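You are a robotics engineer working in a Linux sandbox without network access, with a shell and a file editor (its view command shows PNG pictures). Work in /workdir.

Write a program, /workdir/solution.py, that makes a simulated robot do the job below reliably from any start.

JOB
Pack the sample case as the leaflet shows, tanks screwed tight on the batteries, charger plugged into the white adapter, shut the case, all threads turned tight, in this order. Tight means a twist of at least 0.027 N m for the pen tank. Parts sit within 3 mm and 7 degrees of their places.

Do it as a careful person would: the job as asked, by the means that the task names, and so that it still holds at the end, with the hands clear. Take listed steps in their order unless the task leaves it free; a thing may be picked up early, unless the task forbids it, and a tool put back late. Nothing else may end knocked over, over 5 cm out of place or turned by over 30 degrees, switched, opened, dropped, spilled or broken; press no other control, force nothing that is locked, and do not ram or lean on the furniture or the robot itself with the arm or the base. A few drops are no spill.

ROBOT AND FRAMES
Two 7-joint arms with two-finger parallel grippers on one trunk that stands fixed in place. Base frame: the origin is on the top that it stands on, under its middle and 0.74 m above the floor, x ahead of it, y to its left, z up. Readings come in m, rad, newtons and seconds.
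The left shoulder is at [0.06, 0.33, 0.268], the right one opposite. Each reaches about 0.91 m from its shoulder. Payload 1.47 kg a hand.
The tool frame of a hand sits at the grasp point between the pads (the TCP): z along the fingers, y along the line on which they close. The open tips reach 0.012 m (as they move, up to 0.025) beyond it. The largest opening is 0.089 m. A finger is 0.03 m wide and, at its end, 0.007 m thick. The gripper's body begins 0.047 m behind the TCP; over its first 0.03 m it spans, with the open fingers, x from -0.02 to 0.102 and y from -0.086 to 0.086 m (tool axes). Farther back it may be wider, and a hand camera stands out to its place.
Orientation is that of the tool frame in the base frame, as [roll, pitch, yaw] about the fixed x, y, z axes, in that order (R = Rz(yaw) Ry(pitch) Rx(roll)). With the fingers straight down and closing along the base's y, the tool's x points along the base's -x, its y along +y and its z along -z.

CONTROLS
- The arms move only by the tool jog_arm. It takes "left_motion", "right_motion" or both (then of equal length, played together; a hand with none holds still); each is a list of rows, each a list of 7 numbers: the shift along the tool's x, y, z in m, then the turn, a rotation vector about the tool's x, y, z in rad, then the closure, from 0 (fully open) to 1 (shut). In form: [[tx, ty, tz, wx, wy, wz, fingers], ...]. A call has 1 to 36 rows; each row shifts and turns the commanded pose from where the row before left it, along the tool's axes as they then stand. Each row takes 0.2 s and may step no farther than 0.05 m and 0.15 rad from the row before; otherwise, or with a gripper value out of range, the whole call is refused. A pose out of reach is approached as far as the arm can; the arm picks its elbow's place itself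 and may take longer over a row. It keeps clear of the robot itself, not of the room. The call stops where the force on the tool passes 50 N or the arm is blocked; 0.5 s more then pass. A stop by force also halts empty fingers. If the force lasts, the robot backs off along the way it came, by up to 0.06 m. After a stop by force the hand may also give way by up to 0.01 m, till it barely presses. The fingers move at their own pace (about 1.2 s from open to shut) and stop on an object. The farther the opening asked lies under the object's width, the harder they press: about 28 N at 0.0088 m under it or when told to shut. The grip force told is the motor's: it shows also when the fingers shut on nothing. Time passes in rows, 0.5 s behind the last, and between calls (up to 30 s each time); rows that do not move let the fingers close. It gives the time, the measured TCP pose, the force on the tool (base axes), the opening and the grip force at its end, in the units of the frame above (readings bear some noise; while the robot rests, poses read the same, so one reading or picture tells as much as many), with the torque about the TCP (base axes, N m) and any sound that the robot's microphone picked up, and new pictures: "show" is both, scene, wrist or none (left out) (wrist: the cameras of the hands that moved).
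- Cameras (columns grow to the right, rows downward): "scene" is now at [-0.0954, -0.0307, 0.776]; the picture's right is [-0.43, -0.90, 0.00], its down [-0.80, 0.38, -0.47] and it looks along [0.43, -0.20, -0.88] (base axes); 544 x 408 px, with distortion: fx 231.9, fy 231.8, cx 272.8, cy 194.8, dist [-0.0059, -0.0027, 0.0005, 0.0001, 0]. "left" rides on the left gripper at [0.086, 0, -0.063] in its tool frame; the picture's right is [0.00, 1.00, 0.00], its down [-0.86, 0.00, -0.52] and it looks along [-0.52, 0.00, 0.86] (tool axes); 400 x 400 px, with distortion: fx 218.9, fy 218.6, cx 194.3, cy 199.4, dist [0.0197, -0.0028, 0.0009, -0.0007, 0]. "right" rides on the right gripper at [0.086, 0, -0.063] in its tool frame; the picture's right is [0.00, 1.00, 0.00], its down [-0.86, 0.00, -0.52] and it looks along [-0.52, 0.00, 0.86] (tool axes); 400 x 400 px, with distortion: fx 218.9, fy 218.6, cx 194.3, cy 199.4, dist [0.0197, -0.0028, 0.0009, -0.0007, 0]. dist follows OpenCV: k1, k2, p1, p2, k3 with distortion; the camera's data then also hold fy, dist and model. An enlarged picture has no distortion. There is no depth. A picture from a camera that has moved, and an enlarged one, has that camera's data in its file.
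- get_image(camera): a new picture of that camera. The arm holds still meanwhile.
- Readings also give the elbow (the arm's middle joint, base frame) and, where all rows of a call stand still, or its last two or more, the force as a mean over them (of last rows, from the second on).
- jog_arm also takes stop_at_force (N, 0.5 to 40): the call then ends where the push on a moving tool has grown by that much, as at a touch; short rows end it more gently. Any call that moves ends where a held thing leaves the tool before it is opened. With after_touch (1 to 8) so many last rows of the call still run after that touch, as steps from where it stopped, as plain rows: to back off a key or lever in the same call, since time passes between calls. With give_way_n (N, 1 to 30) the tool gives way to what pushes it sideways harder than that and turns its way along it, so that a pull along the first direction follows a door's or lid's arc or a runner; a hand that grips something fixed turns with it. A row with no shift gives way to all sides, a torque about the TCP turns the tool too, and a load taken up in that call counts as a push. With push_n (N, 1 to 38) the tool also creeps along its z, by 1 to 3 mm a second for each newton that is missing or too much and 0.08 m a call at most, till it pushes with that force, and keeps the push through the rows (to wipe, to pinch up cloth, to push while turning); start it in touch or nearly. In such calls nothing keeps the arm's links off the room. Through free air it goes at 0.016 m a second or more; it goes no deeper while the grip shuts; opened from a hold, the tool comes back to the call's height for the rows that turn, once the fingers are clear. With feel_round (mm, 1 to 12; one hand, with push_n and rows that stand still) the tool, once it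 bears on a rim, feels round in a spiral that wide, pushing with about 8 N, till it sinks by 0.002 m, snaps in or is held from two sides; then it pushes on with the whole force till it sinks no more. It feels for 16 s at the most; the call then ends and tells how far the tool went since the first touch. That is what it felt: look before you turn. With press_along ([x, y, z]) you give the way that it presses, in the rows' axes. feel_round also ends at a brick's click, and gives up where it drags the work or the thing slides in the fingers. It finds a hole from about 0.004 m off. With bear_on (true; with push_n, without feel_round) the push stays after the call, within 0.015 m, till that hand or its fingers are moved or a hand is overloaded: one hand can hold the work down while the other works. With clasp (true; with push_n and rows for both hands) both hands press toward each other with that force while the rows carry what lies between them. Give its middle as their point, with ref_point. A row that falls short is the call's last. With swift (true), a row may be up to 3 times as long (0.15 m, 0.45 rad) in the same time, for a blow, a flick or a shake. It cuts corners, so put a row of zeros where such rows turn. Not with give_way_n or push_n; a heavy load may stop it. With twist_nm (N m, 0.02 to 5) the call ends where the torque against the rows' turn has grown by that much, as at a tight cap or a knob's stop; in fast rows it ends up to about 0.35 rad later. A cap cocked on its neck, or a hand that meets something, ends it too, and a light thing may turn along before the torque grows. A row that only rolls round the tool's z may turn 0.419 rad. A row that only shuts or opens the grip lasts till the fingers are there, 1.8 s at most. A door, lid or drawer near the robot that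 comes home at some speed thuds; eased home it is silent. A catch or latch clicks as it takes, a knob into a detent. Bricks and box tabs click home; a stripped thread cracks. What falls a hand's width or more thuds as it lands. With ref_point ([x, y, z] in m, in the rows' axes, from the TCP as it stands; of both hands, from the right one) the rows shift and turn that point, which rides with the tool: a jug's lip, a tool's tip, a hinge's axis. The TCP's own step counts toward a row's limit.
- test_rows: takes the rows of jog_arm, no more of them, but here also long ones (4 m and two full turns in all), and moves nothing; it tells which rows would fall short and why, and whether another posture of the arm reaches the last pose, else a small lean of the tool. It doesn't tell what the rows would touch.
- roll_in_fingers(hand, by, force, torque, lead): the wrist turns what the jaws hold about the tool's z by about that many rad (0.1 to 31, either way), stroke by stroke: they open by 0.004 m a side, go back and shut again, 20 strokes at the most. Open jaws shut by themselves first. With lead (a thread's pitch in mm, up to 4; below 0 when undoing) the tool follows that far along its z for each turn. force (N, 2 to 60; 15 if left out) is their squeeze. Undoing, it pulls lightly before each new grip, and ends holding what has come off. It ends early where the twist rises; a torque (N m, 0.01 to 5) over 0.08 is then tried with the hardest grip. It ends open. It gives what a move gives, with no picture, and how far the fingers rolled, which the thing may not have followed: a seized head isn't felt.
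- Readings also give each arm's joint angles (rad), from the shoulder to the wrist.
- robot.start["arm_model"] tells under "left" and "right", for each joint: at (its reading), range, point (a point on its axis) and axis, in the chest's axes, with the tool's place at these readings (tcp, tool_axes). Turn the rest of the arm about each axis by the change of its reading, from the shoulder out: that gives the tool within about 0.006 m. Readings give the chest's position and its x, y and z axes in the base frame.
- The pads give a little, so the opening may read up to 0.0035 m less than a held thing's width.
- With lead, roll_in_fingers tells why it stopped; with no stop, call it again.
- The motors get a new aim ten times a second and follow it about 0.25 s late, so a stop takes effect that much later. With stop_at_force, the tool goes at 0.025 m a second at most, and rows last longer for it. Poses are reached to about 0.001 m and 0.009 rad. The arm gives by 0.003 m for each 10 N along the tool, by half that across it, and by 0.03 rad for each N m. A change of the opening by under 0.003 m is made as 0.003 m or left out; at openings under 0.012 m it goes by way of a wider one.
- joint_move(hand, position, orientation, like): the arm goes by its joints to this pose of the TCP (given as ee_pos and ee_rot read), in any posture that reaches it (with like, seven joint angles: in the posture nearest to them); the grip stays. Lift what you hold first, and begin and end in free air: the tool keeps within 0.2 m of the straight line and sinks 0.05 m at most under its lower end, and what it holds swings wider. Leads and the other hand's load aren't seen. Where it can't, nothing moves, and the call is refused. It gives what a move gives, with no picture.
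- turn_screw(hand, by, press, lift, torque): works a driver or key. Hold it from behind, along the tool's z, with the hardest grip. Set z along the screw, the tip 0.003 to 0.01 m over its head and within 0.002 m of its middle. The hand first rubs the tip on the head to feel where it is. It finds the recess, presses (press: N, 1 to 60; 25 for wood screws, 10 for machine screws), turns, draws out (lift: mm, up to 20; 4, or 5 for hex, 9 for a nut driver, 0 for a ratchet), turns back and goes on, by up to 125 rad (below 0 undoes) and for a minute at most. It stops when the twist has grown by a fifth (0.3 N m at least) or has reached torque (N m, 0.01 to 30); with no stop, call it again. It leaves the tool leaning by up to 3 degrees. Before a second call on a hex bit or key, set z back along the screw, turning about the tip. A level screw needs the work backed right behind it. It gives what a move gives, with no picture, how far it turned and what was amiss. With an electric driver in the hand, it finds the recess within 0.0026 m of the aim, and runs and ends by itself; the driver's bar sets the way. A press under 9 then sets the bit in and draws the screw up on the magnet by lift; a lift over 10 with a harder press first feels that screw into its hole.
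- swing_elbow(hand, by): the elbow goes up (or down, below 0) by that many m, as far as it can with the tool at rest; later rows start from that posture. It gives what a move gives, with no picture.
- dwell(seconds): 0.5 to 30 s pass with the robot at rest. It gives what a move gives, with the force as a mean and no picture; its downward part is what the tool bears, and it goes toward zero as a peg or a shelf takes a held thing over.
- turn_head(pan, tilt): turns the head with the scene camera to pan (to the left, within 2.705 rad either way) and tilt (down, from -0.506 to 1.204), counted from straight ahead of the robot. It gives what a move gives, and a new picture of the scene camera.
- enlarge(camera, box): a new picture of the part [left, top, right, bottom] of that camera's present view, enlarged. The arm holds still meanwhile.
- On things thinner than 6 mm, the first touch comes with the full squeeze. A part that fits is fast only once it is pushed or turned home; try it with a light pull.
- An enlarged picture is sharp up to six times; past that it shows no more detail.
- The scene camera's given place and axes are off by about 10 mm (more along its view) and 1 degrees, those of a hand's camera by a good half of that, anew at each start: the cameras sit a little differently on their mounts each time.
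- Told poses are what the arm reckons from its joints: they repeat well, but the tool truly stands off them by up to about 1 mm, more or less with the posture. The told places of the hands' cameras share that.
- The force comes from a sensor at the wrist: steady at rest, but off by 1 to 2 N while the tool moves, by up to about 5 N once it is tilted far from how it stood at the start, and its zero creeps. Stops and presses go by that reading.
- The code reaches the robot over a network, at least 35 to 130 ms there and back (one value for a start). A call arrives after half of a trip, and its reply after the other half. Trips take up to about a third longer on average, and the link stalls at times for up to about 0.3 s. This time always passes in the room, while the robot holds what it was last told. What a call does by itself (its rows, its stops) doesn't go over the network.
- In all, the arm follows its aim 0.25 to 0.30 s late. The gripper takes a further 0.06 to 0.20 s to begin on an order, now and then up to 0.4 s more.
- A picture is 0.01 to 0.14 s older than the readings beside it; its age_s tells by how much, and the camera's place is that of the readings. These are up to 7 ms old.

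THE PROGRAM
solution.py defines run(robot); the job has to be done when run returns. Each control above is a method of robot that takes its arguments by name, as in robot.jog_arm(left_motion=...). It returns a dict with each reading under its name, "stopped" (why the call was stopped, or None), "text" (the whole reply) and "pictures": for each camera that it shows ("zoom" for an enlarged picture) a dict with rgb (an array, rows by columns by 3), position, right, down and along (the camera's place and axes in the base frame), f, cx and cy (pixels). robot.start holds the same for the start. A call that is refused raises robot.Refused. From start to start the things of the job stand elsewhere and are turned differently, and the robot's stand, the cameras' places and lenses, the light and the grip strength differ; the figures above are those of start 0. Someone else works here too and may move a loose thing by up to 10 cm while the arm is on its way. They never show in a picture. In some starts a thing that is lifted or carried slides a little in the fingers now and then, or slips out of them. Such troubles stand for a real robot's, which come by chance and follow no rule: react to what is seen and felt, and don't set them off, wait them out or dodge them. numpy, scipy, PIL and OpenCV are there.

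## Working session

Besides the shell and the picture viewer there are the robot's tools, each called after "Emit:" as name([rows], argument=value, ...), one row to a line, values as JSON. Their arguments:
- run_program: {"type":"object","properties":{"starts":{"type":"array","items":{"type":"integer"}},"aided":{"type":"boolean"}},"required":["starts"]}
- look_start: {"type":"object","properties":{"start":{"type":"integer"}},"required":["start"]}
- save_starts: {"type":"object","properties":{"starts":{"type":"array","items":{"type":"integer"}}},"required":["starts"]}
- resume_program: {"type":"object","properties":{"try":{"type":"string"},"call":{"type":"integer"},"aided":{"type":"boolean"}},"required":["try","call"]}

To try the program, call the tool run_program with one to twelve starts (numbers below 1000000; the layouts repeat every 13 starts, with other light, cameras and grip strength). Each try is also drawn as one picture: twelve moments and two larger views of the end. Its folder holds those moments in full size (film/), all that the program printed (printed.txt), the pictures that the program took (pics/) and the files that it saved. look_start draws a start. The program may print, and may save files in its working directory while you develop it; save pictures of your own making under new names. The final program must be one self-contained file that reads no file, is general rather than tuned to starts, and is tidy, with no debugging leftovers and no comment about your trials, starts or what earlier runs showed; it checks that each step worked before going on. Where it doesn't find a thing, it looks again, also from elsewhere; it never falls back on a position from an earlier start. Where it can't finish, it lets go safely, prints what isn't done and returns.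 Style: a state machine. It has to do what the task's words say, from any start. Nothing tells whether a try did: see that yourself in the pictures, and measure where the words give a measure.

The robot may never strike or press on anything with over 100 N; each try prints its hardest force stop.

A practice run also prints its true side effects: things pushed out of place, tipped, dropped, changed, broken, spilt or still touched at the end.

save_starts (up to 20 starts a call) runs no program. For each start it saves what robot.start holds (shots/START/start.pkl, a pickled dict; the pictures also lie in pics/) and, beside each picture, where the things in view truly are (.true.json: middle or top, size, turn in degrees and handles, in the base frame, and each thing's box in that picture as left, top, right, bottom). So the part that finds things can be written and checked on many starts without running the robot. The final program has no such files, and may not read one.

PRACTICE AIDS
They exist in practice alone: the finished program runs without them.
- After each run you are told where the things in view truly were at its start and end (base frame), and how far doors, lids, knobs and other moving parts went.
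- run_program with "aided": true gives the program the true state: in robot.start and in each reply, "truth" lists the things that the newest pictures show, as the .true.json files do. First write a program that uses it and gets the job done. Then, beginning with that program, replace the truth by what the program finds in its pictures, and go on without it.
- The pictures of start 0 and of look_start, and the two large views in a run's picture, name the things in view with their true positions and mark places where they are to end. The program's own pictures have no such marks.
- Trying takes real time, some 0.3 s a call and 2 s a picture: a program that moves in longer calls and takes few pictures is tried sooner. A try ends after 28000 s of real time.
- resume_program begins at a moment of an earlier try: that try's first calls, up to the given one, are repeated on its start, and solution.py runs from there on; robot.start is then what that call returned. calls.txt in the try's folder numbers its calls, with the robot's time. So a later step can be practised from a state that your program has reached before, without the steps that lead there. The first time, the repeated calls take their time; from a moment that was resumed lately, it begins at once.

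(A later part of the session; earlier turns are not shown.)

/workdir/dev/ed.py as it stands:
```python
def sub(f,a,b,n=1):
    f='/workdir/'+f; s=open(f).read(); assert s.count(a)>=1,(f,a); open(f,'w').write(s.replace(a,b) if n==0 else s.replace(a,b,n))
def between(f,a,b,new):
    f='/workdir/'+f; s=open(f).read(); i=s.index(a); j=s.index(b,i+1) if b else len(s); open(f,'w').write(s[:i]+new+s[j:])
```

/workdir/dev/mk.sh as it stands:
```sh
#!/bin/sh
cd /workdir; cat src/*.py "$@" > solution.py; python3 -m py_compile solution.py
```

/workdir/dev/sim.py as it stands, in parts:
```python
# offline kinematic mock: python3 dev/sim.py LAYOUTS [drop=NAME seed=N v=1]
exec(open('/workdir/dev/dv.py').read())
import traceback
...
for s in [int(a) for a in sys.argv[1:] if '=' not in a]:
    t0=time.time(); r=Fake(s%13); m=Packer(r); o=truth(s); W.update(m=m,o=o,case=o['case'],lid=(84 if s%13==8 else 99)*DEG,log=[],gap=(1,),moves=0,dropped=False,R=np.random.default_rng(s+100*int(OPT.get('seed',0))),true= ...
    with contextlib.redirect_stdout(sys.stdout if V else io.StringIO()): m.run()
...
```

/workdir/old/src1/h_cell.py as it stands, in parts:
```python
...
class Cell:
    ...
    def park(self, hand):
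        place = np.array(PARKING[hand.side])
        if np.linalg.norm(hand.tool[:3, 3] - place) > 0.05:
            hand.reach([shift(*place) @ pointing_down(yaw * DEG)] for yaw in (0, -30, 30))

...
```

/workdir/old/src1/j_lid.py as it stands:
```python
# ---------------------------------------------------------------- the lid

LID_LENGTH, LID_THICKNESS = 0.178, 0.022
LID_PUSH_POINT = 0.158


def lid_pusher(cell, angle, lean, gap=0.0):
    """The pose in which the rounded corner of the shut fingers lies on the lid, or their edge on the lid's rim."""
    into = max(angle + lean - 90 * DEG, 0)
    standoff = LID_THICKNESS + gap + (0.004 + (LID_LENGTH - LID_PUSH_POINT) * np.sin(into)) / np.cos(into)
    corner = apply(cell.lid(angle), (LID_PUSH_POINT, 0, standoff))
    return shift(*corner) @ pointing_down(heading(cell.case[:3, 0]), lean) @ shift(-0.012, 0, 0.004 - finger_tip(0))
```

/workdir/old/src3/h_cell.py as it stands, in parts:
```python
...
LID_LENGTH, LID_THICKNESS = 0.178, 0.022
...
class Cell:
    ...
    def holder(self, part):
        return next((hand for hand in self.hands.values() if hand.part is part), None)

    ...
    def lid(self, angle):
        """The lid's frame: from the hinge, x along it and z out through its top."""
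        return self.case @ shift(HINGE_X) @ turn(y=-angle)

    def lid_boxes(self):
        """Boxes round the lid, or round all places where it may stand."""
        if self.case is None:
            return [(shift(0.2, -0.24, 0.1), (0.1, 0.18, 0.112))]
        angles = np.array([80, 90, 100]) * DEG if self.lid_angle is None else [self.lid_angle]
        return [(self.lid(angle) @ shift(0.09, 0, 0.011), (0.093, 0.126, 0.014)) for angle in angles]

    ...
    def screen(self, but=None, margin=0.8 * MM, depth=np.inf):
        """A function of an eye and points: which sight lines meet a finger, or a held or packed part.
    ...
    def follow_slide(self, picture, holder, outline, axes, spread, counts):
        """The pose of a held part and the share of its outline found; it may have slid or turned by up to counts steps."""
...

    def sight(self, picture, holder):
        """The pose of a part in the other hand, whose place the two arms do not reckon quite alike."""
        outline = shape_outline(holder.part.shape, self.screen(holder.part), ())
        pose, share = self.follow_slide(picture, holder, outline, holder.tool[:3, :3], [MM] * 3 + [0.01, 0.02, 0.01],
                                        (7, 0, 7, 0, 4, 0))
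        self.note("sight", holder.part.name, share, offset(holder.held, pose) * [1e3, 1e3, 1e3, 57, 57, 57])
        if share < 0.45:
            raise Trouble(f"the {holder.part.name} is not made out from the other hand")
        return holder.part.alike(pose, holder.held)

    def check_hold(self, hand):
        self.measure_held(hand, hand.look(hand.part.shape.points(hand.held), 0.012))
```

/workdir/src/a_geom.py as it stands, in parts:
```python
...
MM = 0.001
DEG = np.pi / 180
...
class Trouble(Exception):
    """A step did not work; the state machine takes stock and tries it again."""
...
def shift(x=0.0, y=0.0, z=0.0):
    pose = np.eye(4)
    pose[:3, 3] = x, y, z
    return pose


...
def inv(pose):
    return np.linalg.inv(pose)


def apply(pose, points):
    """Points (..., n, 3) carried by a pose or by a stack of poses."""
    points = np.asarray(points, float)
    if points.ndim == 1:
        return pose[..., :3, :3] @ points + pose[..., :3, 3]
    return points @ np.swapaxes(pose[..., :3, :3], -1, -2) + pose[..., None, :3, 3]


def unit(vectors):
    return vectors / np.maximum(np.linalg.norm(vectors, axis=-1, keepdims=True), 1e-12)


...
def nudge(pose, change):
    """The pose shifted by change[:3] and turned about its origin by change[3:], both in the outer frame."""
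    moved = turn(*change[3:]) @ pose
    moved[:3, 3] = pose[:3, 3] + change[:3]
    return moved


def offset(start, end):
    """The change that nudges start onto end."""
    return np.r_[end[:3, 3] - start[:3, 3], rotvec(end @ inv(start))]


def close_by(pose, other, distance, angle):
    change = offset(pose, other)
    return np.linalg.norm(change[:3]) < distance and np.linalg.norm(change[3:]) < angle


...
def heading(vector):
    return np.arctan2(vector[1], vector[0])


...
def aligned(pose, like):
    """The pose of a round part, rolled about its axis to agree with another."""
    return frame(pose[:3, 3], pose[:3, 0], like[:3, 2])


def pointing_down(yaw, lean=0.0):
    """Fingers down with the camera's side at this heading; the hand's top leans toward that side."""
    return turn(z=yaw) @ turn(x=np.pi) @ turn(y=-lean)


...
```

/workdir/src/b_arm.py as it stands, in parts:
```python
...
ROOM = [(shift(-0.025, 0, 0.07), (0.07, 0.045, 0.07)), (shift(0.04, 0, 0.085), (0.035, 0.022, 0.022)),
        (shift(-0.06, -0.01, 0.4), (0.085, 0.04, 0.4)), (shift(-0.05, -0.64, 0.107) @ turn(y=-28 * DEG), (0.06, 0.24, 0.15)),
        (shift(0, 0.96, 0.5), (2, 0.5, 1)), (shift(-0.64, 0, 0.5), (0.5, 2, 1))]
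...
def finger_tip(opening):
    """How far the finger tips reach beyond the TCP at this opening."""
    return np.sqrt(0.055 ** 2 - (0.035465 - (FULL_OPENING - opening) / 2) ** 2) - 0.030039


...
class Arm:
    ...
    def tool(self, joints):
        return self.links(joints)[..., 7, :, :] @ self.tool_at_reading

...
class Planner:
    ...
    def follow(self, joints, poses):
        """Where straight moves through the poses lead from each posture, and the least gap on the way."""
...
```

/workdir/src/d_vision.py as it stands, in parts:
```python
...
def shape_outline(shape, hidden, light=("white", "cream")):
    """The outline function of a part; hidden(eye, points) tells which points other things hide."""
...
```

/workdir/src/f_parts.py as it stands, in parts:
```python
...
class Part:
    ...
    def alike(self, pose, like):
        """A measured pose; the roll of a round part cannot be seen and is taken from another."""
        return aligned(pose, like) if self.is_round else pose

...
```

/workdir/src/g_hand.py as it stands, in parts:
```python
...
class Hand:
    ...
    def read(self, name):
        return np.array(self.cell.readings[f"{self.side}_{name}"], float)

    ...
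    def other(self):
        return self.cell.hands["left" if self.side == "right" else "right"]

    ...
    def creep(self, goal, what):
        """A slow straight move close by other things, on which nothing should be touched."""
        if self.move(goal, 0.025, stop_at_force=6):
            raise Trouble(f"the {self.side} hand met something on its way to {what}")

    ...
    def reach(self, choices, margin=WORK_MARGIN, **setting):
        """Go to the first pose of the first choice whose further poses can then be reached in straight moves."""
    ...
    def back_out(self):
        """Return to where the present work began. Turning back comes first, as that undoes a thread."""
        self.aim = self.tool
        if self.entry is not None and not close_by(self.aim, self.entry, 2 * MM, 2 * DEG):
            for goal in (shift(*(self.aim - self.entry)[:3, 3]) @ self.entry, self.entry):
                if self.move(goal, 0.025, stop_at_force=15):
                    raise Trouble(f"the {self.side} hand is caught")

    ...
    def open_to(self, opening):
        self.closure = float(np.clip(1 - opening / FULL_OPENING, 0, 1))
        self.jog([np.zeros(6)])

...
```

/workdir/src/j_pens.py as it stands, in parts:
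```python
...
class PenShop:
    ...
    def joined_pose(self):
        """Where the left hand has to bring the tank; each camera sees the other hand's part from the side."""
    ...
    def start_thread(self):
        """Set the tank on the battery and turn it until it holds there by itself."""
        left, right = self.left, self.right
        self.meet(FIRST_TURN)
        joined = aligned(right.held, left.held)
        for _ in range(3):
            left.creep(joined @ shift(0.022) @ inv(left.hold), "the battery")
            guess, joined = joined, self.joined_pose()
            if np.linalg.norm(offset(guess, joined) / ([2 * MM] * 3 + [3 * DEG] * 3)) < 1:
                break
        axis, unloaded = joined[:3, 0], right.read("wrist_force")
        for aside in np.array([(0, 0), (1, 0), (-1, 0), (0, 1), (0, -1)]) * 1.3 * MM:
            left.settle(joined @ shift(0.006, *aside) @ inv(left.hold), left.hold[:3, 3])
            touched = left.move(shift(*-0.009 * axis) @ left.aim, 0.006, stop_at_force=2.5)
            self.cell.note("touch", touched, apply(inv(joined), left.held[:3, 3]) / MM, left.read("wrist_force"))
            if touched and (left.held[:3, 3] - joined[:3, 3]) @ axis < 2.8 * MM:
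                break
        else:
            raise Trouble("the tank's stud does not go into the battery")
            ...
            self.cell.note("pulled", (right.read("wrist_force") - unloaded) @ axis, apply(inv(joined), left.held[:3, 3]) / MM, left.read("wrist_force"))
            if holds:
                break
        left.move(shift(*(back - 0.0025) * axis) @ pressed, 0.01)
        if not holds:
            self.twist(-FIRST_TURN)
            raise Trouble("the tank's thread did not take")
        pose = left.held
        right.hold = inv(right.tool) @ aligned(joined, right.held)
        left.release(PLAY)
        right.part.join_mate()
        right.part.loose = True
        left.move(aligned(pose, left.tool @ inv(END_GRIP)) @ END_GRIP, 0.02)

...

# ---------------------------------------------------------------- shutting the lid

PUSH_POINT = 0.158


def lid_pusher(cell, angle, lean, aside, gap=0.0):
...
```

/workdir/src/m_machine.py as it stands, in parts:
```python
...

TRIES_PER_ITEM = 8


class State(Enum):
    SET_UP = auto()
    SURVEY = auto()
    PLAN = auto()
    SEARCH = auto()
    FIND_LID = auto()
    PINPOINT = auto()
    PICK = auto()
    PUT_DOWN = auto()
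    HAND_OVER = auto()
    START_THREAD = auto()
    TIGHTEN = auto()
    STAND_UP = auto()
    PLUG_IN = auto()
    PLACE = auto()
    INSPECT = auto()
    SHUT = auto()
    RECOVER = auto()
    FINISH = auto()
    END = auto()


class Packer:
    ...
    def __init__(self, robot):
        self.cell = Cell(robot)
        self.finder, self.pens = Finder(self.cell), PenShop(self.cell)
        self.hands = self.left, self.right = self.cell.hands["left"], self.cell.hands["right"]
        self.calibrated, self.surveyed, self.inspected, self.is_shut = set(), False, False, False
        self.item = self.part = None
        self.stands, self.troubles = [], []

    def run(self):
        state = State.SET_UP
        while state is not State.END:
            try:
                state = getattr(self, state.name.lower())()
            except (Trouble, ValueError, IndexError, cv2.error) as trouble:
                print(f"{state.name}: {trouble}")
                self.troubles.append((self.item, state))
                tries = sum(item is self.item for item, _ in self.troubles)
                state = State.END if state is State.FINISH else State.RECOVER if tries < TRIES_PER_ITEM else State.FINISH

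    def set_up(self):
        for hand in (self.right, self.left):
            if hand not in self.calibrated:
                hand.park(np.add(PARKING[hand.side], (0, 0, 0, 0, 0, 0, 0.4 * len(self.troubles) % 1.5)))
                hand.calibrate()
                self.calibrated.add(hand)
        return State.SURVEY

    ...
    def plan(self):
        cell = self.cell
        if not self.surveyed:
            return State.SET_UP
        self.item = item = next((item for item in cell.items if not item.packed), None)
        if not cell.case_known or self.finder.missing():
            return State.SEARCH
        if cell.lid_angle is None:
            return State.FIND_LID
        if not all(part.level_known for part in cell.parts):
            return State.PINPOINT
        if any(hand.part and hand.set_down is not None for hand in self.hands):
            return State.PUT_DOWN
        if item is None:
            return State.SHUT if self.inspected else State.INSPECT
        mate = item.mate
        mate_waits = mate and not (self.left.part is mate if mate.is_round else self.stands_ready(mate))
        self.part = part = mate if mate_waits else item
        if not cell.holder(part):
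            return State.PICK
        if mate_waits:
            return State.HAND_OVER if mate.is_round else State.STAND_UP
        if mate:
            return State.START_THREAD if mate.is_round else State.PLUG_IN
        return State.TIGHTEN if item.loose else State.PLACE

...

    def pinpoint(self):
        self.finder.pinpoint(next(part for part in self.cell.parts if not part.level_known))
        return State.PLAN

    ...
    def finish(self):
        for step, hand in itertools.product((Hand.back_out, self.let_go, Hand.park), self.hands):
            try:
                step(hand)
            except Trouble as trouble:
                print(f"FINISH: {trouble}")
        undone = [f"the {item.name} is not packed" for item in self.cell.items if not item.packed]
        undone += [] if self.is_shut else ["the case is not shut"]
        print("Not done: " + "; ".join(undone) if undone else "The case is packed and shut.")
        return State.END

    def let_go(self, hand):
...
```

View /workdir/pics/m1.png

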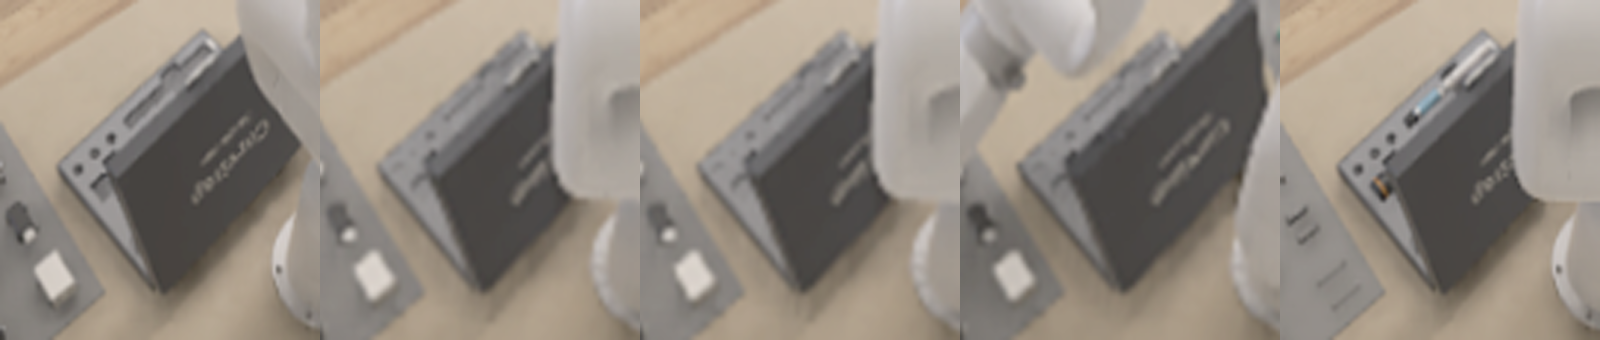

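```bash
cd /workdir
cat > /tmp/e.py <<'EOF'
exec(open('/workdir/dev/ed.py').read())
between('src/h_cell.py','    def sight(self, picture, holder):','    def check_hold','''    def sight(self, picture, holder):
        """The pose of a part in the other hand.

        The two arms do not reckon places quite alike, so only a plain slide between the pads is taken into the hold.
        """
        outline, between_pads = shape_outline(holder.part.shape, self.screen(holder.part), ()), holder.tool[:3, 1]
        pose, share = self.follow_slide(picture, holder, outline, holder.tool[:3, :3], [MM] * 3 + [0.01, 0.02, 0.01],
                                        (7, 0, 7, 0, 4, 0))
        self.note("sight", holder.part.name, share, offset(holder.held, pose) * [1e3, 1e3, 1e3, 57, 57, 57])
        if share < 0.45:
            raise Trouble(f"the {holder.part.name} is not made out from the other hand")
        pose = holder.part.alike(pose, holder.held)
        sideways, change = unit(np.cross(between_pads, pose[:3, 3] - picture.eye)), offset(holder.held, pose)
        slide, swing = change[:3] @ sideways, change[3:] @ between_pads
        if abs(slide) > 2 * MM or abs(swing) > 2 * DEG:
            holder.hold = inv(holder.tool) @ nudge(holder.held, np.r_[slide * sideways, swing * between_pads])
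            self.note("   adopted", slide / MM, swing / DEG)
        return pose

''')
sub('src/j_pens.py','''        joined = aligned(right.held, left.held)
        for _ in range(3):
            left.creep(joined @ shift(0.022) @ inv(left.hold), "the battery")
            guess, joined = joined, self.joined_pose()
            if np.linalg.norm(offset(guess, joined) / ([2 * MM] * 3 + [3 * DEG] * 3)) < 1:
                break
''','''        joined = aligned(right.held, left.held)
        for _ in range(3):
            left.creep(joined @ shift(0.022) @ inv(left.hold), "the battery")
            joined = self.joined_pose()
            if close_by(left.held, joined @ shift(0.022), 2 * MM, 2.5 * DEG):
                break
''')
sub('src/j_pens.py','''        right.hold = inv(right.tool) @ aligned(joined, right.held)
''','')
sub('src/j_pens.py','''# ---------------------------------------------------------------- shutting the lid

PUSH_POINT = 0.158

''','''# ---------------------------------------------------------------- the lid

PUSH_POINT = 0.158
ROOMY_LID, WIDE_LID = 85 * DEG, 94 * DEG


def open_lid(cell):
    """Ease back a lid that leans over the rear pockets, with the edge of the shut fingers on its rim."""
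    def pusher(angle, aside):
        rim = apply(cell.lid(angle), (LID_LENGTH, aside, 0))
        leaning = pointing_down(heading(cell.case[:3, 0]), 105 * DEG - cell.lid_angle)
        return shift(*rim) @ leaning @ shift(0.0155, 0, 0.014 - finger_tip(0))

    angles = np.r_[cell.lid_angle - 10 * DEG, np.arange(WIDE_LID, cell.lid_angle - 2 * DEG, -1.5 * DEG)[::-1]]
    strokes = [[pusher(angle, aside) for angle in angles] for aside in (0.05, 0.09)]
    hand = cell.hands["left"]
    hand.other.park()
    hand.open_to(0)
    stroke = hand.reach(strokes, walls=ROOM)
    cell.lid_angle, cell.case_known = None, False
    hand.follow(stroke[1:], stop_at_force=6)
    cell.note("opened", hand.read("wrist_force"))
    hand.back_out()

''')
sub('src/m_machine.py','''    FIND_LID = auto()
''','''    FIND_LID = auto()
    OPEN_LID = auto()
''')
sub('src/m_machine.py','''        if not all(part.level_known''','''        if item and cell.lid_angle < ROOMY_LID and self.left.part is None:
            return State.OPEN_LID
        if not all(part.level_known''')
sub('src/m_machine.py','''    def pinpoint(self):''','''    def open_lid(self):
        open_lid(self.cell)
        return State.PLAN

    def pinpoint(self):''')
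sub('dev/dv.py','84 if s%13==8','72 if s%13==8')
EOF
python3 /tmp/e.py; cat dev/sim.py; cat dev/e8.py | head -30
```

```text
# offline kinematic mock: python3 dev/sim.py LAYOUTS [drop=NAME seed=N v=1]
exec(open('/workdir/dev/dv.py').read())
import traceback
OPT=dict(a.split('=') for a in sys.argv[1:] if '=' in a); V=int(OPT.get('v',0)); W={}
class Pic:
    def __init__(s,h): s.eye=(h.tool@h.mount)[:3,3]
class Fake:
    class Refused(Exception): pass
    def __init__(s,n):
        s.start=L(f'/workdir/shots/{n}/start.pkl'); s.arm={k:Arm(s.start,k) for k in('left','right')}; s.q={k:np.array(s.start[k+'_joint angles']) for k in s.arm}; s.w={k:FULL_OPENING for k in s.arm}; s.n=0; s.tools={k:toolof(s.start,k) for k in s.arm}
    def reply(s,k,**x):
        s.n+=1; T=s.tools[k]; h=W['m'].cell.hands[k]
        if h.part and h.part.name==OPT.get('drop','').replace('_',' ') and not W['dropped'] and T[2,3]>.07 and W['R'].random()<.35:
            p=h.part; R=W['R']; st=p.stances(); st=st[int(OPT['st'])] if 'st' in OPT else st[R.integers(len(st))]
            for _ in range(99):
                at=T[:3,3]*(1,1,0)+np.r_[R.normal(0,.04,2),0]; at[2]=.026*(box_distance(W['case'],(.09,.126,1),at)<0)
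                P=shift(*at)@turn(z=R.uniform(-np.pi,np.pi))@p.shape.resting(st); c=p.shape.balls(P)
                if (ball_distance(W['m'].cell.clutter(p),c[:,:3])>c[:,3]+.004).all() and .12<at[0]<.43 and apply(inv(W['case']),at)[0]>-.07 or abs(apply(inv(W['case']),at)[1])>.17 and .12<at[0]<.43 and (ball_distance(W['m'].cell.clutter(p),c[:,:3])>c[:,3]+.004).all(): break
            W['true'][p]=P; W['dropped']=True; s.w[k]=0.; W['log'].append('DROP(%.2f %.2f %.2f x=%s)'%(*at,P[:3,0].round(1)))
        return {k+'_ee_pos':T[:3,3].copy(),k+'_ee_rot':Rotation.from_matrix(T[:3,:3]).as_euler('xyz'),k+'_joint angles':s.q[k],k+'_grip_width':s.w[k],'stopped':None,**x}
    def jog_arm(s,**a):
        k='left' if 'left_motion' in a else 'right'; h=W['m'].cell.hands[k]; x={}
        for r in a[k+'_motion']:
            assert np.linalg.norm(r[:3])<=.05 and np.linalg.norm(r[3:6])<=.15,r
            s.tools[k]=s.tools[k]@nudge(np.eye(4),np.array(r[:6])); q,ok=s.arm[k].solve(s.tools[k],s.q[k][None],6); s.q[k]=q[0]
            if not ok[0]: x['out of reach']='mock'; s.tools[k]=s.arm[k].tool(q[0]); break
            s.w[k]=FULL_OPENING*(1-r[6]) if r[6]<1 else W.pop('width',s.w[k] if h.part else 0.)
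        g=h.planner(walls=ROOM if W['state']=='shut' else None).clearance(s.q[k][None],True)[0]
        if g<W['gap'][0]: W['gap']=(g,W['state'],W['m'].part and W['m'].part.name)
        return s.reply(k,**x)
    def joint_move(s,hand,position,orientation,like):
        s.q[hand]=np.array(like); s.tools[hand]=toolof({'_ee_pos':position,'_ee_rot':orientation},''); W['moves']+=1; return s.reply(hand)
    def roll_in_fingers(s,hand,**a): return {**s.reply(hand),'stopped':'asked','fingers rolled':0.}
Cell.note=lambda self,*a: V and a[0] in('pick','detour','lid') and print('   ',*a)
Hand.look=lambda h,*a: Pic(h); Hand.overview=lambda h: Pic(h); Hand.calibrate=lambda h:0
Cell.measure_case=Cell.measure_held=lambda *a:0; Cell.sight=lambda c,p,h: h.held; check_seat=lambda *a:0
def _mr(c,p,*a):
    p.known=close_by(p.pose@shift(*p.shape.middle),p.alike(W['true'][p],p.pose)@shift(*p.shape.middle),.012,9)
    if not p.known: raise Trouble(p.name+' not where it was')
Cell.measure_resting=_mr
def _fc(f,p): f.cell.case=W['case']; f.cell.case_known=True; seats(f.cell)
def _fp(f,views,on_racks):
    for p in f.missing():
        p.pose,p.known,p.level_known=W['true'][p],True,on_racks
        if on_racks: f.cell.racks[p]=p.shape.balls(raised(p.pose,-.01))
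def _nb(f,*a):
    o=W['o']; f.bare=(box_distance(o['L'],(.125,.11,1),f.table)>.005)&(box_distance(o['R'],(.125,.11,1),f.table)>.005)&(box_distance(o['case']@shift(-.03),(.12,.126,1),f.table)>.005)&(f.table[:,0]<.45)&(f.table[:,0]>.13)
def _fl(f):
    f.look_at(apply(f.cell.lid(75*DEG),(.12,0,0)),(.28,),heading(f.cell.case[:3,0]),(25,35)); f.cell.lid_angle=W['lid']
Finder.find_case,Finder.find_parts,Finder.note_bare,Finder.find_lid=_fc,_fp,_nb,_fl
_g=Hand.grasp
def _grasp(h,p,T,w): W['width']=w-MM; _g(h,p,T,w)
Hand.grasp=_grasp
_r=Hand.release
def _rel(h,g): W['true'][h.part]=h.held; _r(h,g)
Hand.release=_rel
_mv=Hand.move
def _move(h,goal,speed=.1,**o):
    by=sys._getframe(1).f_code.co_name; f=o.get('stop_at_force'); back={'put_down':8,'place':1,'shut_lid':6}.get(by) if f else None
    if by=='plug_in' and f and f>10: h.cell.sounds.append('snap'); back=14
    if by=='shut_lid' and f: h.cell.sounds.append('click')
    if by=='start_thread':
        if f: _mv(h,shift(*.004*h.held[:3,0])@goal); return True
        h.cell.readings['right_wrist_force']=np.array(h.cell.readings['right_wrist_force'])+2*h.held[:3,0]
    if back: _mv(h,raised(goal,back*MM)); return True
    return _mv(h,goal,speed,**o)
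Hand.move=_move
def _wrap(name):
    f=getattr(Packer,name)
    def g(self):
        W['state']=name; t=time.time()
        if V: print(name.upper(),self.part and self.part.name)
        try: return f(self)
        except Trouble as e: W['log'].append(f'{name}!{e}'); raise
        except Exception: traceback.print_exc(); raise
        finally:
            if name=='pick':
                h=self.cell.holder(self.part); W['log'].append(self.part.name[:3]+':'+(h.side[0] if h else '-')+('*' if h and h.set_down else ''))
            if name=='put_down': W['log'].append('down')
            if time.time()-t>15: W['log'].append('[%s %.0fs]'%(name,time.time()-t))
    setattr(Packer,name,g)
for _s in State:
    if _s.name not in('PLAN','END'): _wrap(_s.name.lower())
import io,contextlib
for s in [int(a) for a in sys.argv[1:] if '=' not in a]:
    t0=time.time(); r=Fake(s%13); m=Packer(r); o=truth(s); W.update(m=m,o=o,case=o['case'],lid=(84 if s%13==8 else 99)*DEG,log=[],gap=(1,),moves=0,dropped=False,R=np.random.default_rng(s+100*int(OPT.get('seed',0))),true={p:o[BOARD[p.name][0]]@BOARD[p.name][1] for p in m.cell.parts})
    with contextlib.redirect_stdout(sys.stdout if V else io.StringIO()): m.run()
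    log=W['log']
    if 'drop' in OPT:
        k=next((i for i,x in enumerate(log) if x.startswith('DROP')),0); log=[x for i,x in enumerate(log) if i>=k and (i<k+7 or '!' in x)]
    print(s,'OK' if m.is_shut else 'FAIL',' '.join(log),'| gap %.0f %s'%(W['gap'][0]*1e3,W['gap'][1:]),'calls',r.n,'moves',W['moves'],'%.0fs'%(time.time()-t0),flush=True)
def run(robot):
    for pan,tilt in((-1.9,.15),(-2.6,.3),(1.7,.2)): robot.turn_head(pan=pan,tilt=tilt)
```

```bash
cd /workdir && cat > /tmp/e.py <<'EOF'
exec(open('/workdir/dev/ed.py').read())
sub('src/h_cell.py','np.array([80, 90, 100]) * DEG','np.array([72, 81, 90, 99]) * DEG')
sub('src/m_machine.py','''TRIES_PER_ITEM = 8
''','''TRIES_PER_ITEM, STEPS_PER_ITEM = 8, 120
''')
between('src/m_machine.py','        self.stands, self.troubles = [], []','    def set_up','''        self.stands, self.steps, self.troubles = [], [], []

    def run(self):
        state = State.SET_UP
        while state not in (State.FINISH, State.END):
            step = self.item, state
            self.steps.append(step)
            try:
                state = getattr(self, state.name.lower())()
            except (Trouble, ValueError, IndexError, cv2.error) as trouble:
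                print(f"{state.name}: {trouble}")
                self.troubles.append(step)
                state = State.RECOVER
            tries, steps = (sum(item is self.item for item, _ in record) for record in (self.troubles, self.steps))
            if tries >= TRIES_PER_ITEM or steps >= STEPS_PER_ITEM:
                state = State.FINISH
        self.finish()

''')
sub('src/m_machine.py','while state not in (State.FINISH, State.END):','while state is not State.FINISH:')
sub('src/m_machine.py','''    END = auto()
''','')
sub('src/m_machine.py','''        return State.END
''','')
sub('src/m_machine.py','''            except Trouble as trouble:
                print(f"FINISH''','''            except MISHAPS as trouble:
                print(f"FINISH''')
sub('src/m_machine.py','except (Trouble, ValueError, IndexError, cv2.error) as trouble','except MISHAPS as trouble')
sub('src/m_machine.py','''STEPS_PER_ITEM = 8, 120
''','''STEPS_PER_ITEM = 8, 120
# Besides a failed step, a picture that gives the arithmetic nothing to work on.
MISHAPS = Trouble, ValueError, IndexError, cv2.error
''')
sub('src/m_machine.py','''        if item and cell.lid_angle < ROOMY_LID and self.left.part is None:
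            return State.OPEN_LID
''','''        lid_in_way = item and cell.lid_angle < ROOMY_LID
        if lid_in_way and self.left.part is None and self.steps.count((item, State.OPEN_LID)) < 2:
            return State.OPEN_LID
''')
sub('dev/sim.py',"lid=(84 if","lid=(72 if")
sub('dev/sim.py',"W['state']=name; t=time.time()","W['state']=name; t=time.time()\n        if name=='open_lid': W['lid']=92*DEG; W['log'].append('OPEN')")
sub('dev/sim.py',"W['state']=='shut'","W['state'] in('shut','open_lid')")
EOF
python3 /tmp/e.py; dev/mk.sh dev/probe.py; python3 dev/sim.py 0 1 2 3 4 5 6 7 8 9 10 11 12 2>&1 | cut -c1-220
```

```text
0 OK tan:r whi:r tan:r pur:r car:r whi:r* down whi:l cha:l red:r yel:r gre:r bro:r tin:l coi:l coi:l coi:r | gap 9 ('pick', 'white adapter') calls 423 moves 181 13s
1 OK tan:r whi:r tan:r pur:r car:r whi:l cha:l red:r yel:r gre:r bro:r tin:l coi:r coi:r coi:r | gap 12 ('place', 'charger') calls 395 moves 163 11s
2 OK tan:r whi:r tan:r pur:r car:r whi:l cha:r red:r yel:r gre:r bro:r tin:r coi:l coi:r coi:r | gap 7 ('pick', 'charger') calls 421 moves 189 13s
3 OK tan:r whi:r tan:r pur:r car:r whi:l cha:l red:r yel:r gre:r bro:r tin:l coi:l coi:l coi:r | gap 12 ('place', 'charger') calls 412 moves 180 11s
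4 OK tan:r whi:r tan:r pur:r car:r whi:l cha:l red:r yel:r gre:r bro:r tin:l coi:l coi:r coi:r | gap 12 ('place', 'charger') calls 398 moves 166 11s
5 OK tan:r whi:r tan:r pur:r car:r whi:l cha:l red:r yel:r gre:r bro:r tin:l coi:l coi:l coi:r | gap 12 ('place', 'charger') calls 391 moves 159 11s
6 OK tan:r whi:r tan:r pur:r car:r whi:l cha:l red:r yel:r gre:r bro:r tin:l coi:l coi:r coi:r | gap 11 ('pick', 'green bottle') calls 392 moves 160 11s
7 OK tan:r whi:r tan:r pur:r car:r whi:l cha:l red:r yel:r gre:r bro:r tin:l coi:r coi:r coi:r | gap 12 ('place', 'charger') calls 398 moves 166 11s
8 OK OPEN tan:r whi:r tan:r pur:r car:l whi:l cha:l red:r yel:r gre:r bro:r tin:l coi:l coi:l coi:l | gap 7 ('place', 'tin') calls 408 moves 170 12s
9 OK tan:r whi:r tan:r pur:r car:r whi:l cha:l red:r yel:r gre:r bro:r tin:l coi:l coi:r coi:r | gap 12 ('place', 'charger') calls 410 moves 178 11s
10 OK tan:r whi:r tan:r pur:r car:r whi:l cha:l red:r yel:r gre:r bro:r tin:l coi:l coi:l coi:l | gap 10 ('pick', 'charger') calls 407 moves 175 11s
11 OK tan:r whi:r tan:r pur:r car:r whi:l cha:l red:r yel:r gre:r bro:r tin:l coi:l coi:l coi:r | gap 8 ('pick', 'car adapter') calls 390 moves 158 11s
12 OK tan:r whi:r tan:r pur:r car:r whi:l cha:l red:r yel:r gre:r bro:r tin:l coi:l coi:r coi:r | gap 12 ('place', 'charger') calls 399 moves 167 12s
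```

Emit:
run_program(starts=[41,42,46,47,48,49,51,60], aided=true)

```text
start 41: the program ran to its end; ended at 1032 s after 702 calls; force stops 0; side effects: none; picture: runs/034_start41/film.png
truly, at the start (base frame, m): sample case middle [0.277, -0.225, 0.013], turned 58.0 degrees; white pen battery middle [0.4, -0.577, 0.02], turned 165.0 degrees; tobacco sample bottle middle [0.231, -0.585, 0.02], turned -105.0 degrees; white mains adapter middle [0.141, 0.022, 0.02], turned 84.0 degrees; car adapter middle [0.147, 0.121, 0.02], turned 174.0 degrees; spare coil middle [0.211, 0.091, 0.02], turned 84.0 degrees; spare coil middle [0.215, 0.13, 0.02], turned 84.0 degrees; spare coil middle [0.219, 0.17, 0.02], turned 84.0 degrees; seal tin middle [0.304, 0.136, 0.014], turned 84.0 degrees; pen tank middle [0.337, 0.021, 0.02], turned 174.0 degrees; pen tank middle [0.287, 0.026, 0.02], turned 174.0 degrees; plug-in charger middle [0.215, 0.015, 0.02], turned 84.0 degrees; sample case lid middle [0.177, -0.163, 0.113], turned to 97.3 degrees (shut 0.0, open 100.0); parts board middle [0.29, -0.58, 0.009], turned 75.0 degrees; parts board middle [0.239, 0.088, 0.009], turned 84.0 degrees
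truly, at the end (base frame, m): sample case middle [0.278, -0.226, 0.013], turned 58.0 degrees; tobacco sample bottle middle [0.192, -0.29, 0.026], turned -122.0 degrees; menthol sample bottle middle [0.212, -0.258, 0.026], turned -122.0 degrees; vanilla sample bottle middle [0.232, -0.225, 0.026], turned -122.0 degrees; seal tin middle [0.289, -0.113, 0.029], turned 53.0 degrees; pen tank middle [0.331, -0.261, 0.025], turned -32.0 degrees; pen tank middle [0.304, -0.244, 0.025], turned -32.0 degrees; parts board middle [0.29, -0.58, 0.009], turned 75.0 degrees; sample case leaflet middle [-0.046, -0.633, 0.133], turned 88.0 degrees
truly, parts that move: sample case lid turns from 0 (shut) to 100 (open) degrees: 97.3 at the start, -0 to 98 on the way, -0 at the end
PLACE: the charger does not go into its pocket
PLACE: the charger does not go into its pocket
The case is packed and shut.

start 42: the program ran to its end; ended at 1118 s after 734 calls; force stops 0; side effects: none; picture: runs/034_start42/film.png
truly, at the start (base frame, m): sample case middle [0.281, -0.243, 0.013], turned 84.0 degrees; white pen battery middle [0.332, -0.58, 0.02], turned 152.0 degrees; purple pen battery middle [0.288, -0.557, 0.02], turned 152.0 degrees; menthol sample bottle middle [0.214, -0.461, 0.02], turned -118.0 degrees; white mains adapter middle [0.162, -0.039, 0.02], turned 92.0 degrees; car adapter middle [0.153, 0.06, 0.02], turned -178.0 degrees; spare coil middle [0.221, 0.039, 0.02], turned 92.0 degrees; spare coil middle [0.22, 0.079, 0.02], turned 92.0 degrees; spare coil middle [0.218, 0.119, 0.02], turned 92.0 degrees; seal tin middle [0.307, 0.097, 0.014], turned 92.0 degrees; pen tank middle [0.356, -0.013, 0.02], turned -178.0 degrees;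 pen tank middle [0.306, -0.015, 0.02], turned -178.0 degrees; plug-in charger middle [0.236, -0.036, 0.02], turned 92.0 degrees; parts board middle [0.249, 0.04, 0.009], turned 92.0 degrees; sample case lid middle [0.16, -0.229, 0.112], turned to 100.0 degrees (shut 0.0, open 100.0)
truly, at the end (base frame, m): sample case middle [0.281, -0.243, 0.013], turned 84.0 degrees; white pen battery middle [0.337, -0.321, 0.025], turned 174.0 degrees; purple pen battery middle [0.306, -0.316, 0.025], turned 174.0 degrees; tobacco sample bottle middle [0.231, -0.338, 0.026], turned -96.0 degrees; menthol sample bottle middle [0.235, -0.3, 0.026], turned -97.0 degrees; vanilla sample bottle middle [0.24, -0.262, 0.026], turned -96.0 degrees; cherry sample bottle middle [0.244, -0.225, 0.026], turned -96.0 degrees; car adapter middle [0.319, -0.165, 0.027], turned 174.0 degrees; spare coil middle [0.29, -0.096, 0.007], turned -46.0 degrees; spare coil middle [0.22, 0.078, 0.02], turned 92.0 degrees; spare coil middle [0.218, 0.118, 0.02], turned 92.0 degrees; seal tin middle [0.243, -0.137, 0.029], turned 85.0 degrees; pen tank middle [0.344, -0.252, 0.025], turned -6.0 degrees; pen tank middle [0.313, -0.247, 0.025], turned -6.0 degrees; plug-in charger middle [0.265, -0.182, 0.027], turned 84.0 degrees; parts board middle [0.225, -0.558, 0.009], turned 62.0 degrees
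truly, parts that move: sample case lid turns from 0 (shut) to 100 (open) degrees: 100 at the start, 100 to 100 on the way, 100 at the end
PLACE: the coil 1 slipped out of the left hand
PINPOINT: the coil 1 is not where it was
PINPOINT: the coil 1 is not where it was
SEARCH: not found: coil 1
PINPOINT: the coil 1 is not where it was
PINPOINT: no camera gets to the place
Not done: the coil 1 is not packed; the coil 2 is not packed; the coil 3 is not packed; the case is not shut

start 46: the program ran to its end; ended at 894 s after 567 calls; force stops 0; side effects: none; picture: runs/034_start46/film.png
truly, at the start (base frame, m): sample case middle [0.3, -0.206, 0.013], turned 88.0 degrees; white pen battery middle [0.353, -0.453, 0.02], turned -175.0 degrees; purple pen battery middle [0.303, -0.458, 0.02], turned -175.0 degrees; tobacco sample bottle middle [0.198, -0.519, 0.02], turned -85.0 degrees; menthol sample bottle middle [0.188, -0.42, 0.02], turned -85.0 degrees; vanilla sample bottle middle [0.202, -0.569, 0.02], turned -85.0 degrees; cherry sample bottle middle [0.193, -0.47, 0.02], turned -85.0 degrees; white mains adapter middle [0.154, 0.009, 0.02], turned 96.0 degrees; car adapter middle [0.139, 0.107, 0.02], turned -174.0 degrees; spare coil middle [0.204, 0.13, 0.02], turned 96.0 degrees; spare coil middle [0.199, 0.169, 0.02], turned 96.0 degrees; seal tin middle [0.29, 0.154, 0.014], turned 96.0 degrees; pen tank middle [0.346, 0.047, 0.02], turned -174.0 degrees; pen tank middle [0.296, 0.042, 0.02], turned -174.0 degrees; plug-in charger middle [0.228, 0.016, 0.02], turned 96.0 degrees; sample case leaflet middle [-0.051, -0.613, 0.133], turned 87.0 degrees
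truly, at the end (base frame, m): sample case middle [0.3, -0.206, 0.013], turned 88.0 degrees; tobacco sample bottle middle [0.258, -0.305, 0.026], turned -92.0 degrees; menthol sample bottle middle [0.259, -0.267, 0.026], turned -92.0 degrees; vanilla sample bottle middle [0.261, -0.229, 0.026], turned -92.0 degrees; pen tank middle [0.364, -0.21, 0.025], turned -2.0 degrees; parts board middle [0.251, -0.494, 0.009], turned 95.0 degrees; sample case leaflet middle [-0.051, -0.613, 0.133], turned 87.0 degrees
truly, parts that move: sample case lid turns from 0 (shut) to 100 (open) degrees: 100 at the start, -0 to 100 on the way, -0 at the end
The case is packed and shut.

start 47: the program ran to its end; ended at 948 s after 597 calls; force stops 0; side effects: none; picture: runs/034_start47/film.png
truly, at the start (base frame, m): sample case middle [0.262, -0.259, 0.013], turned 99.0 degrees; white pen battery middle [0.401, -0.574, 0.02], turned 171.0 degrees; purple pen battery middle [0.352, -0.566, 0.02], turned 171.0 degrees; tobacco sample bottle middle [0.234, -0.6, 0.02], turned -99.0 degrees; menthol sample bottle middle [0.25, -0.501, 0.02], turned -99.0 degrees; vanilla sample bottle middle [0.227, -0.649, 0.02], turned -99.0 degrees; cherry sample bottle middle [0.242, -0.55, 0.02], turned -99.0 degrees; white mains adapter middle [0.224, -0.063, 0.02], turned 93.0 degrees; car adapter middle [0.213, 0.035, 0.02], turned -177.0 degrees; spare coil middle [0.281, 0.015, 0.02], turned 93.0 degrees; spare coil middle [0.279, 0.055, 0.02], turned 93.0 degrees; spare coil middle [0.276, 0.095, 0.02], turned 93.0 degrees; seal tin middle [0.366, 0.075, 0.014], turned 93.0 degrees; pen tank middle [0.417, -0.033, 0.02], turned -177.0 degrees; pen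 tank middle [0.367, -0.036, 0.02], turned -177.0 degrees; plug-in charger middle [0.298, -0.059, 0.02], turned 93.0 degrees
truly, at the end (base frame, m): sample case middle [0.262, -0.259, 0.013], turned 99.0 degrees; tobacco sample bottle middle [0.239, -0.364, 0.026], turned -81.0 degrees; menthol sample bottle middle [0.233, -0.327, 0.026], turned -80.0 degrees; vanilla sample bottle middle [0.227, -0.289, 0.026], turned -81.0 degrees; white mains adapter middle [0.199, -0.21, 0.027], turned 99.0 degrees; spare coil middle [0.316, -0.193, 0.03], turned 12.0 degrees; spare coil middle [0.308, -0.143, 0.03], turned 12.0 degrees; spare coil middle [0.312, -0.168, 0.03], turned 12.0 degrees; seal tin middle [0.197, -0.167, 0.029], turned 102.0 degrees; pen tank middle [0.325, -0.251, 0.025], turned 9.0 degrees; pen tank middle [0.294, -0.256, 0.025], turned 9.0 degrees; plug-in charger middle [0.231, -0.205, 0.027], turned 99.0 degrees; parts board middle [0.293, -0.589, 0.009], turned 81.0 degrees
The case is packed and shut.

start 48: the program ran to its end; ended at 929 s after 594 calls; force stops 0; side effects: none; picture: runs/034_start48/film.png
truly, at the start (base frame, m): sample case middle [0.301, -0.258, 0.013], turned 77.0 degrees; white pen battery middle [0.329, -0.518, 0.02], turned -156.0 degrees; purple pen battery middle [0.283, -0.538, 0.02], turned -156.0 degrees; tobacco sample bottle middle [0.203, -0.631, 0.02], turned -66.0 degrees; menthol sample bottle middle [0.162, -0.54, 0.02], turned -66.0 degrees; vanilla sample bottle middle [0.224, -0.676, 0.02], turned -66.0 degrees; cherry sample bottle middle [0.183, -0.585, 0.02], turned -66.0 degrees; white mains adapter middle [0.136, 0.028, 0.02], turned 82.0 degrees; car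 adapter middle [0.144, 0.127, 0.02], turned 172.0 degrees; spare coil middle [0.208, 0.094, 0.02], turned 82.0 degrees; spare coil middle [0.213, 0.134, 0.02], turned 82.0 degrees; spare coil middle [0.218, 0.173, 0.02], turned 82.0 degrees; seal tin middle [0.302, 0.137, 0.014], turned 82.0 degrees; pen tank middle [0.332, 0.02, 0.02], turned 172.0 degrees; pen tank middle [0.282, 0.027, 0.02], turned 172.0 degrees; plug-in charger middle [0.21, 0.018, 0.02], turned 82.0 degrees
truly, at the end (base frame, m): sample case middle [0.301, -0.258, 0.013], turned 77.0 degrees; tobacco sample bottle middle [0.241, -0.347, 0.026], turned -104.0 degrees; menthol sample bottle middle [0.249, -0.309, 0.026], turned -103.0 degrees; vanilla sample bottle middle [0.258, -0.272, 0.026], turned -103.0 degrees; seal tin middle [0.276, -0.148, 0.029], turned 69.0 degrees; pen tank middle [0.363, -0.274, 0.025], turned -13.0 degrees; pen tank middle [0.332, -0.266, 0.025], turned -13.0 degrees; parts board middle [0.246, -0.589, 0.009], turned 114.0 degrees; sample case leaflet middle [-0.047, -0.612, 0.133], turned 86.0 degrees
The case is packed and shut.

start 49: the program ran to its end; ended at 935 s after 633 calls; force stops 0; side effects: none; picture: runs/034_start49/film.png
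truly, at the start (base frame, m): sample case middle [0.296, -0.229, 0.013], turned 74.0 degrees; white pen battery middle [0.325, -0.518, 0.02], turned -157.0 degrees; purple pen battery middle [0.279, -0.537, 0.02], turned -157.0 degrees; tobacco sample bottle middle [0.196, -0.627, 0.02], turned -67.0 degrees; menthol sample bottle middle [0.158, -0.535, 0.02], turned -67.0 degrees; vanilla sample bottle middle [0.216, -0.673, 0.02], turned -67.0 degrees; cherry sample bottle middle [0.177, -0.581, 0.02], turned -67.0 degrees; white mains adapter middle [0.166, 0.027, 0.02], turned 68.0 degrees; car adapter middle [0.199, 0.12, 0.02], turned 158.0 degrees; spare coil middle [0.252, 0.073, 0.02], turned 68.0 degrees; spare coil middle [0.267, 0.11, 0.02], turned 68.0 degrees; spare coil middle [0.282, 0.147, 0.02], turned 68.0 degrees; seal tin middle [0.354, 0.09, 0.014], turned 68.0 degrees; pen tank middle [0.353, -0.03, 0.02], turned 158.0 degrees; pen tank middle [0.307, -0.011, 0.02], turned 158.0 degrees; plug-in charger middle [0.234, -0.001, 0.02], turned 68.0 degrees
truly, at the end (base frame, m): sample case middle [0.296, -0.229, 0.013], turned 74.0 degrees; tobacco sample bottle middle [0.23, -0.315, 0.026], turned -106.0 degrees; menthol sample bottle middle [0.241, -0.279, 0.026], turned -106.0 degrees; vanilla sample bottle middle [0.251, -0.242, 0.026], turned -106.0 degrees; seal tin middle [0.277, -0.118, 0.029], turned 51.0 degrees; pen tank middle [0.356, -0.249, 0.025], turned -16.0 degrees; pen tank middle [0.326, -0.24, 0.025], turned -17.0 degrees; parts board middle [0.24, -0.587, 0.009], turned 113.0 degrees; sample case leaflet middle [-0.047, -0.618, 0.133], turned 92.0 degrees
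The case is packed and shut.

start 51: the program ran to its end; ended at 1008 s after 679 calls; force stops 0; side effects: none; picture: runs/034_start51/film.png
truly, at the start (base frame, m): sample case middle [0.277, -0.243, 0.013], turned 90.0 degrees; white pen battery middle [0.285, -0.481, 0.02], turned -174.0 degrees; purple pen battery middle [0.235, -0.486, 0.02], turned -174.0 degrees; tobacco sample bottle middle [0.13, -0.549, 0.02], turned -84.0 degrees; menthol sample bottle middle [0.12, -0.449, 0.02], turned -84.0 degrees; vanilla sample bottle middle [0.135, -0.598, 0.02], turned -84.0 degrees; cherry sample bottle middle [0.125, -0.499, 0.02], turned -84.0 degrees; white mains adapter middle [0.14, -0.006, 0.02], turned 92.0 degrees; car adapter middle [0.132, 0.092, 0.02], turned -178.0 degrees; spare coil middle [0.199, 0.071, 0.02], turned 92.0 degrees; spare coil middle [0.198, 0.111, 0.02], turned 92.0 degrees; spare coil middle [0.196, 0.151, 0.02], turned 92.0 degrees; seal tin middle [0.285, 0.13, 0.014], turned 92.0 degrees; pen tank middle [0.335, 0.02, 0.02], turned -178.0 degrees; pen tank middle [0.285, 0.018, 0.02], turned -178.0 degrees; plug-in charger middle [0.214, -0.003, 0.02], turned 92.0 degrees
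truly, at the end (base frame, m): sample case middle [0.277, -0.243, 0.013], turned 90.0 degrees; tobacco sample bottle middle [0.239, -0.343, 0.026], turned -90.0 degrees; menthol sample bottle middle [0.238, -0.305, 0.026], turned -90.0 degrees; vanilla sample bottle middle [0.238, -0.268, 0.026], turned -90.0 degrees; parts board middle [0.184, -0.523, 0.009], turned 96.0 degrees
PLACE: the charger does not go into its pocket
PLACE: the charger does not go into its pocket
The case is packed and shut.

start 60: the program ran to its end; ended at 953 s after 625 calls; force stops 0; side effects: none; picture: runs/034_start60/film.png
truly, at the start (base frame, m): sample case middle [0.262, -0.259, 0.013], turned 99.0 degrees; white pen battery middle [0.402, -0.574, 0.02], turned 171.0 degrees; purple pen battery middle [0.352, -0.566, 0.02], turned 171.0 degrees; tobacco sample bottle middle [0.235, -0.6, 0.02], turned -99.0 degrees; menthol sample bottle middle [0.25, -0.501, 0.02], turned -99.0 degrees; vanilla sample bottle middle [0.227, -0.649, 0.02], turned -99.0 degrees; cherry sample bottle middle [0.242, -0.55, 0.02], turned -99.0 degrees; white mains adapter middle [0.224, -0.063, 0.02], turned 93.0 degrees; car adapter middle [0.213, 0.035, 0.02], turned -177.0 degrees; spare coil middle [0.281, 0.015, 0.02], turned 93.0 degrees; spare coil middle [0.279, 0.055, 0.02], turned 93.0 degrees; spare coil middle [0.276, 0.095, 0.02], turned 93.0 degrees; seal tin middle [0.366, 0.076, 0.014], turned 93.0 degrees; pen tank middle [0.417, -0.033, 0.02], turned -177.0 degrees; pen tank middle [0.367, -0.036, 0.02], turned -177.0 degrees; plug-in charger middle [0.298, -0.059, 0.02], turned 93.0 degrees
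truly, at the end (base frame, m): sample case middle [0.262, -0.259, 0.013], turned 99.0 degrees; tobacco sample bottle middle [0.239, -0.365, 0.026], turned -81.0 degrees; menthol sample bottle middle [0.233, -0.326, 0.026], turned -81.0 degrees; vanilla sample bottle middle [0.227, -0.289, 0.026], turned -81.0 degrees; seal tin middle [0.196, -0.168, 0.029], turned 111.0 degrees; pen tank middle [0.326, -0.25, 0.025], turned 9.0 degrees; pen tank middle [0.294, -0.256, 0.025], turned 9.0 degrees; plug-in charger middle [0.23, -0.205, 0.027], turned 99.0 degrees; parts board middle [0.293, -0.588, 0.009], turned 81.0 degrees
PICK: the left hand did not get hold of the tin
The case is packed and shut.
```

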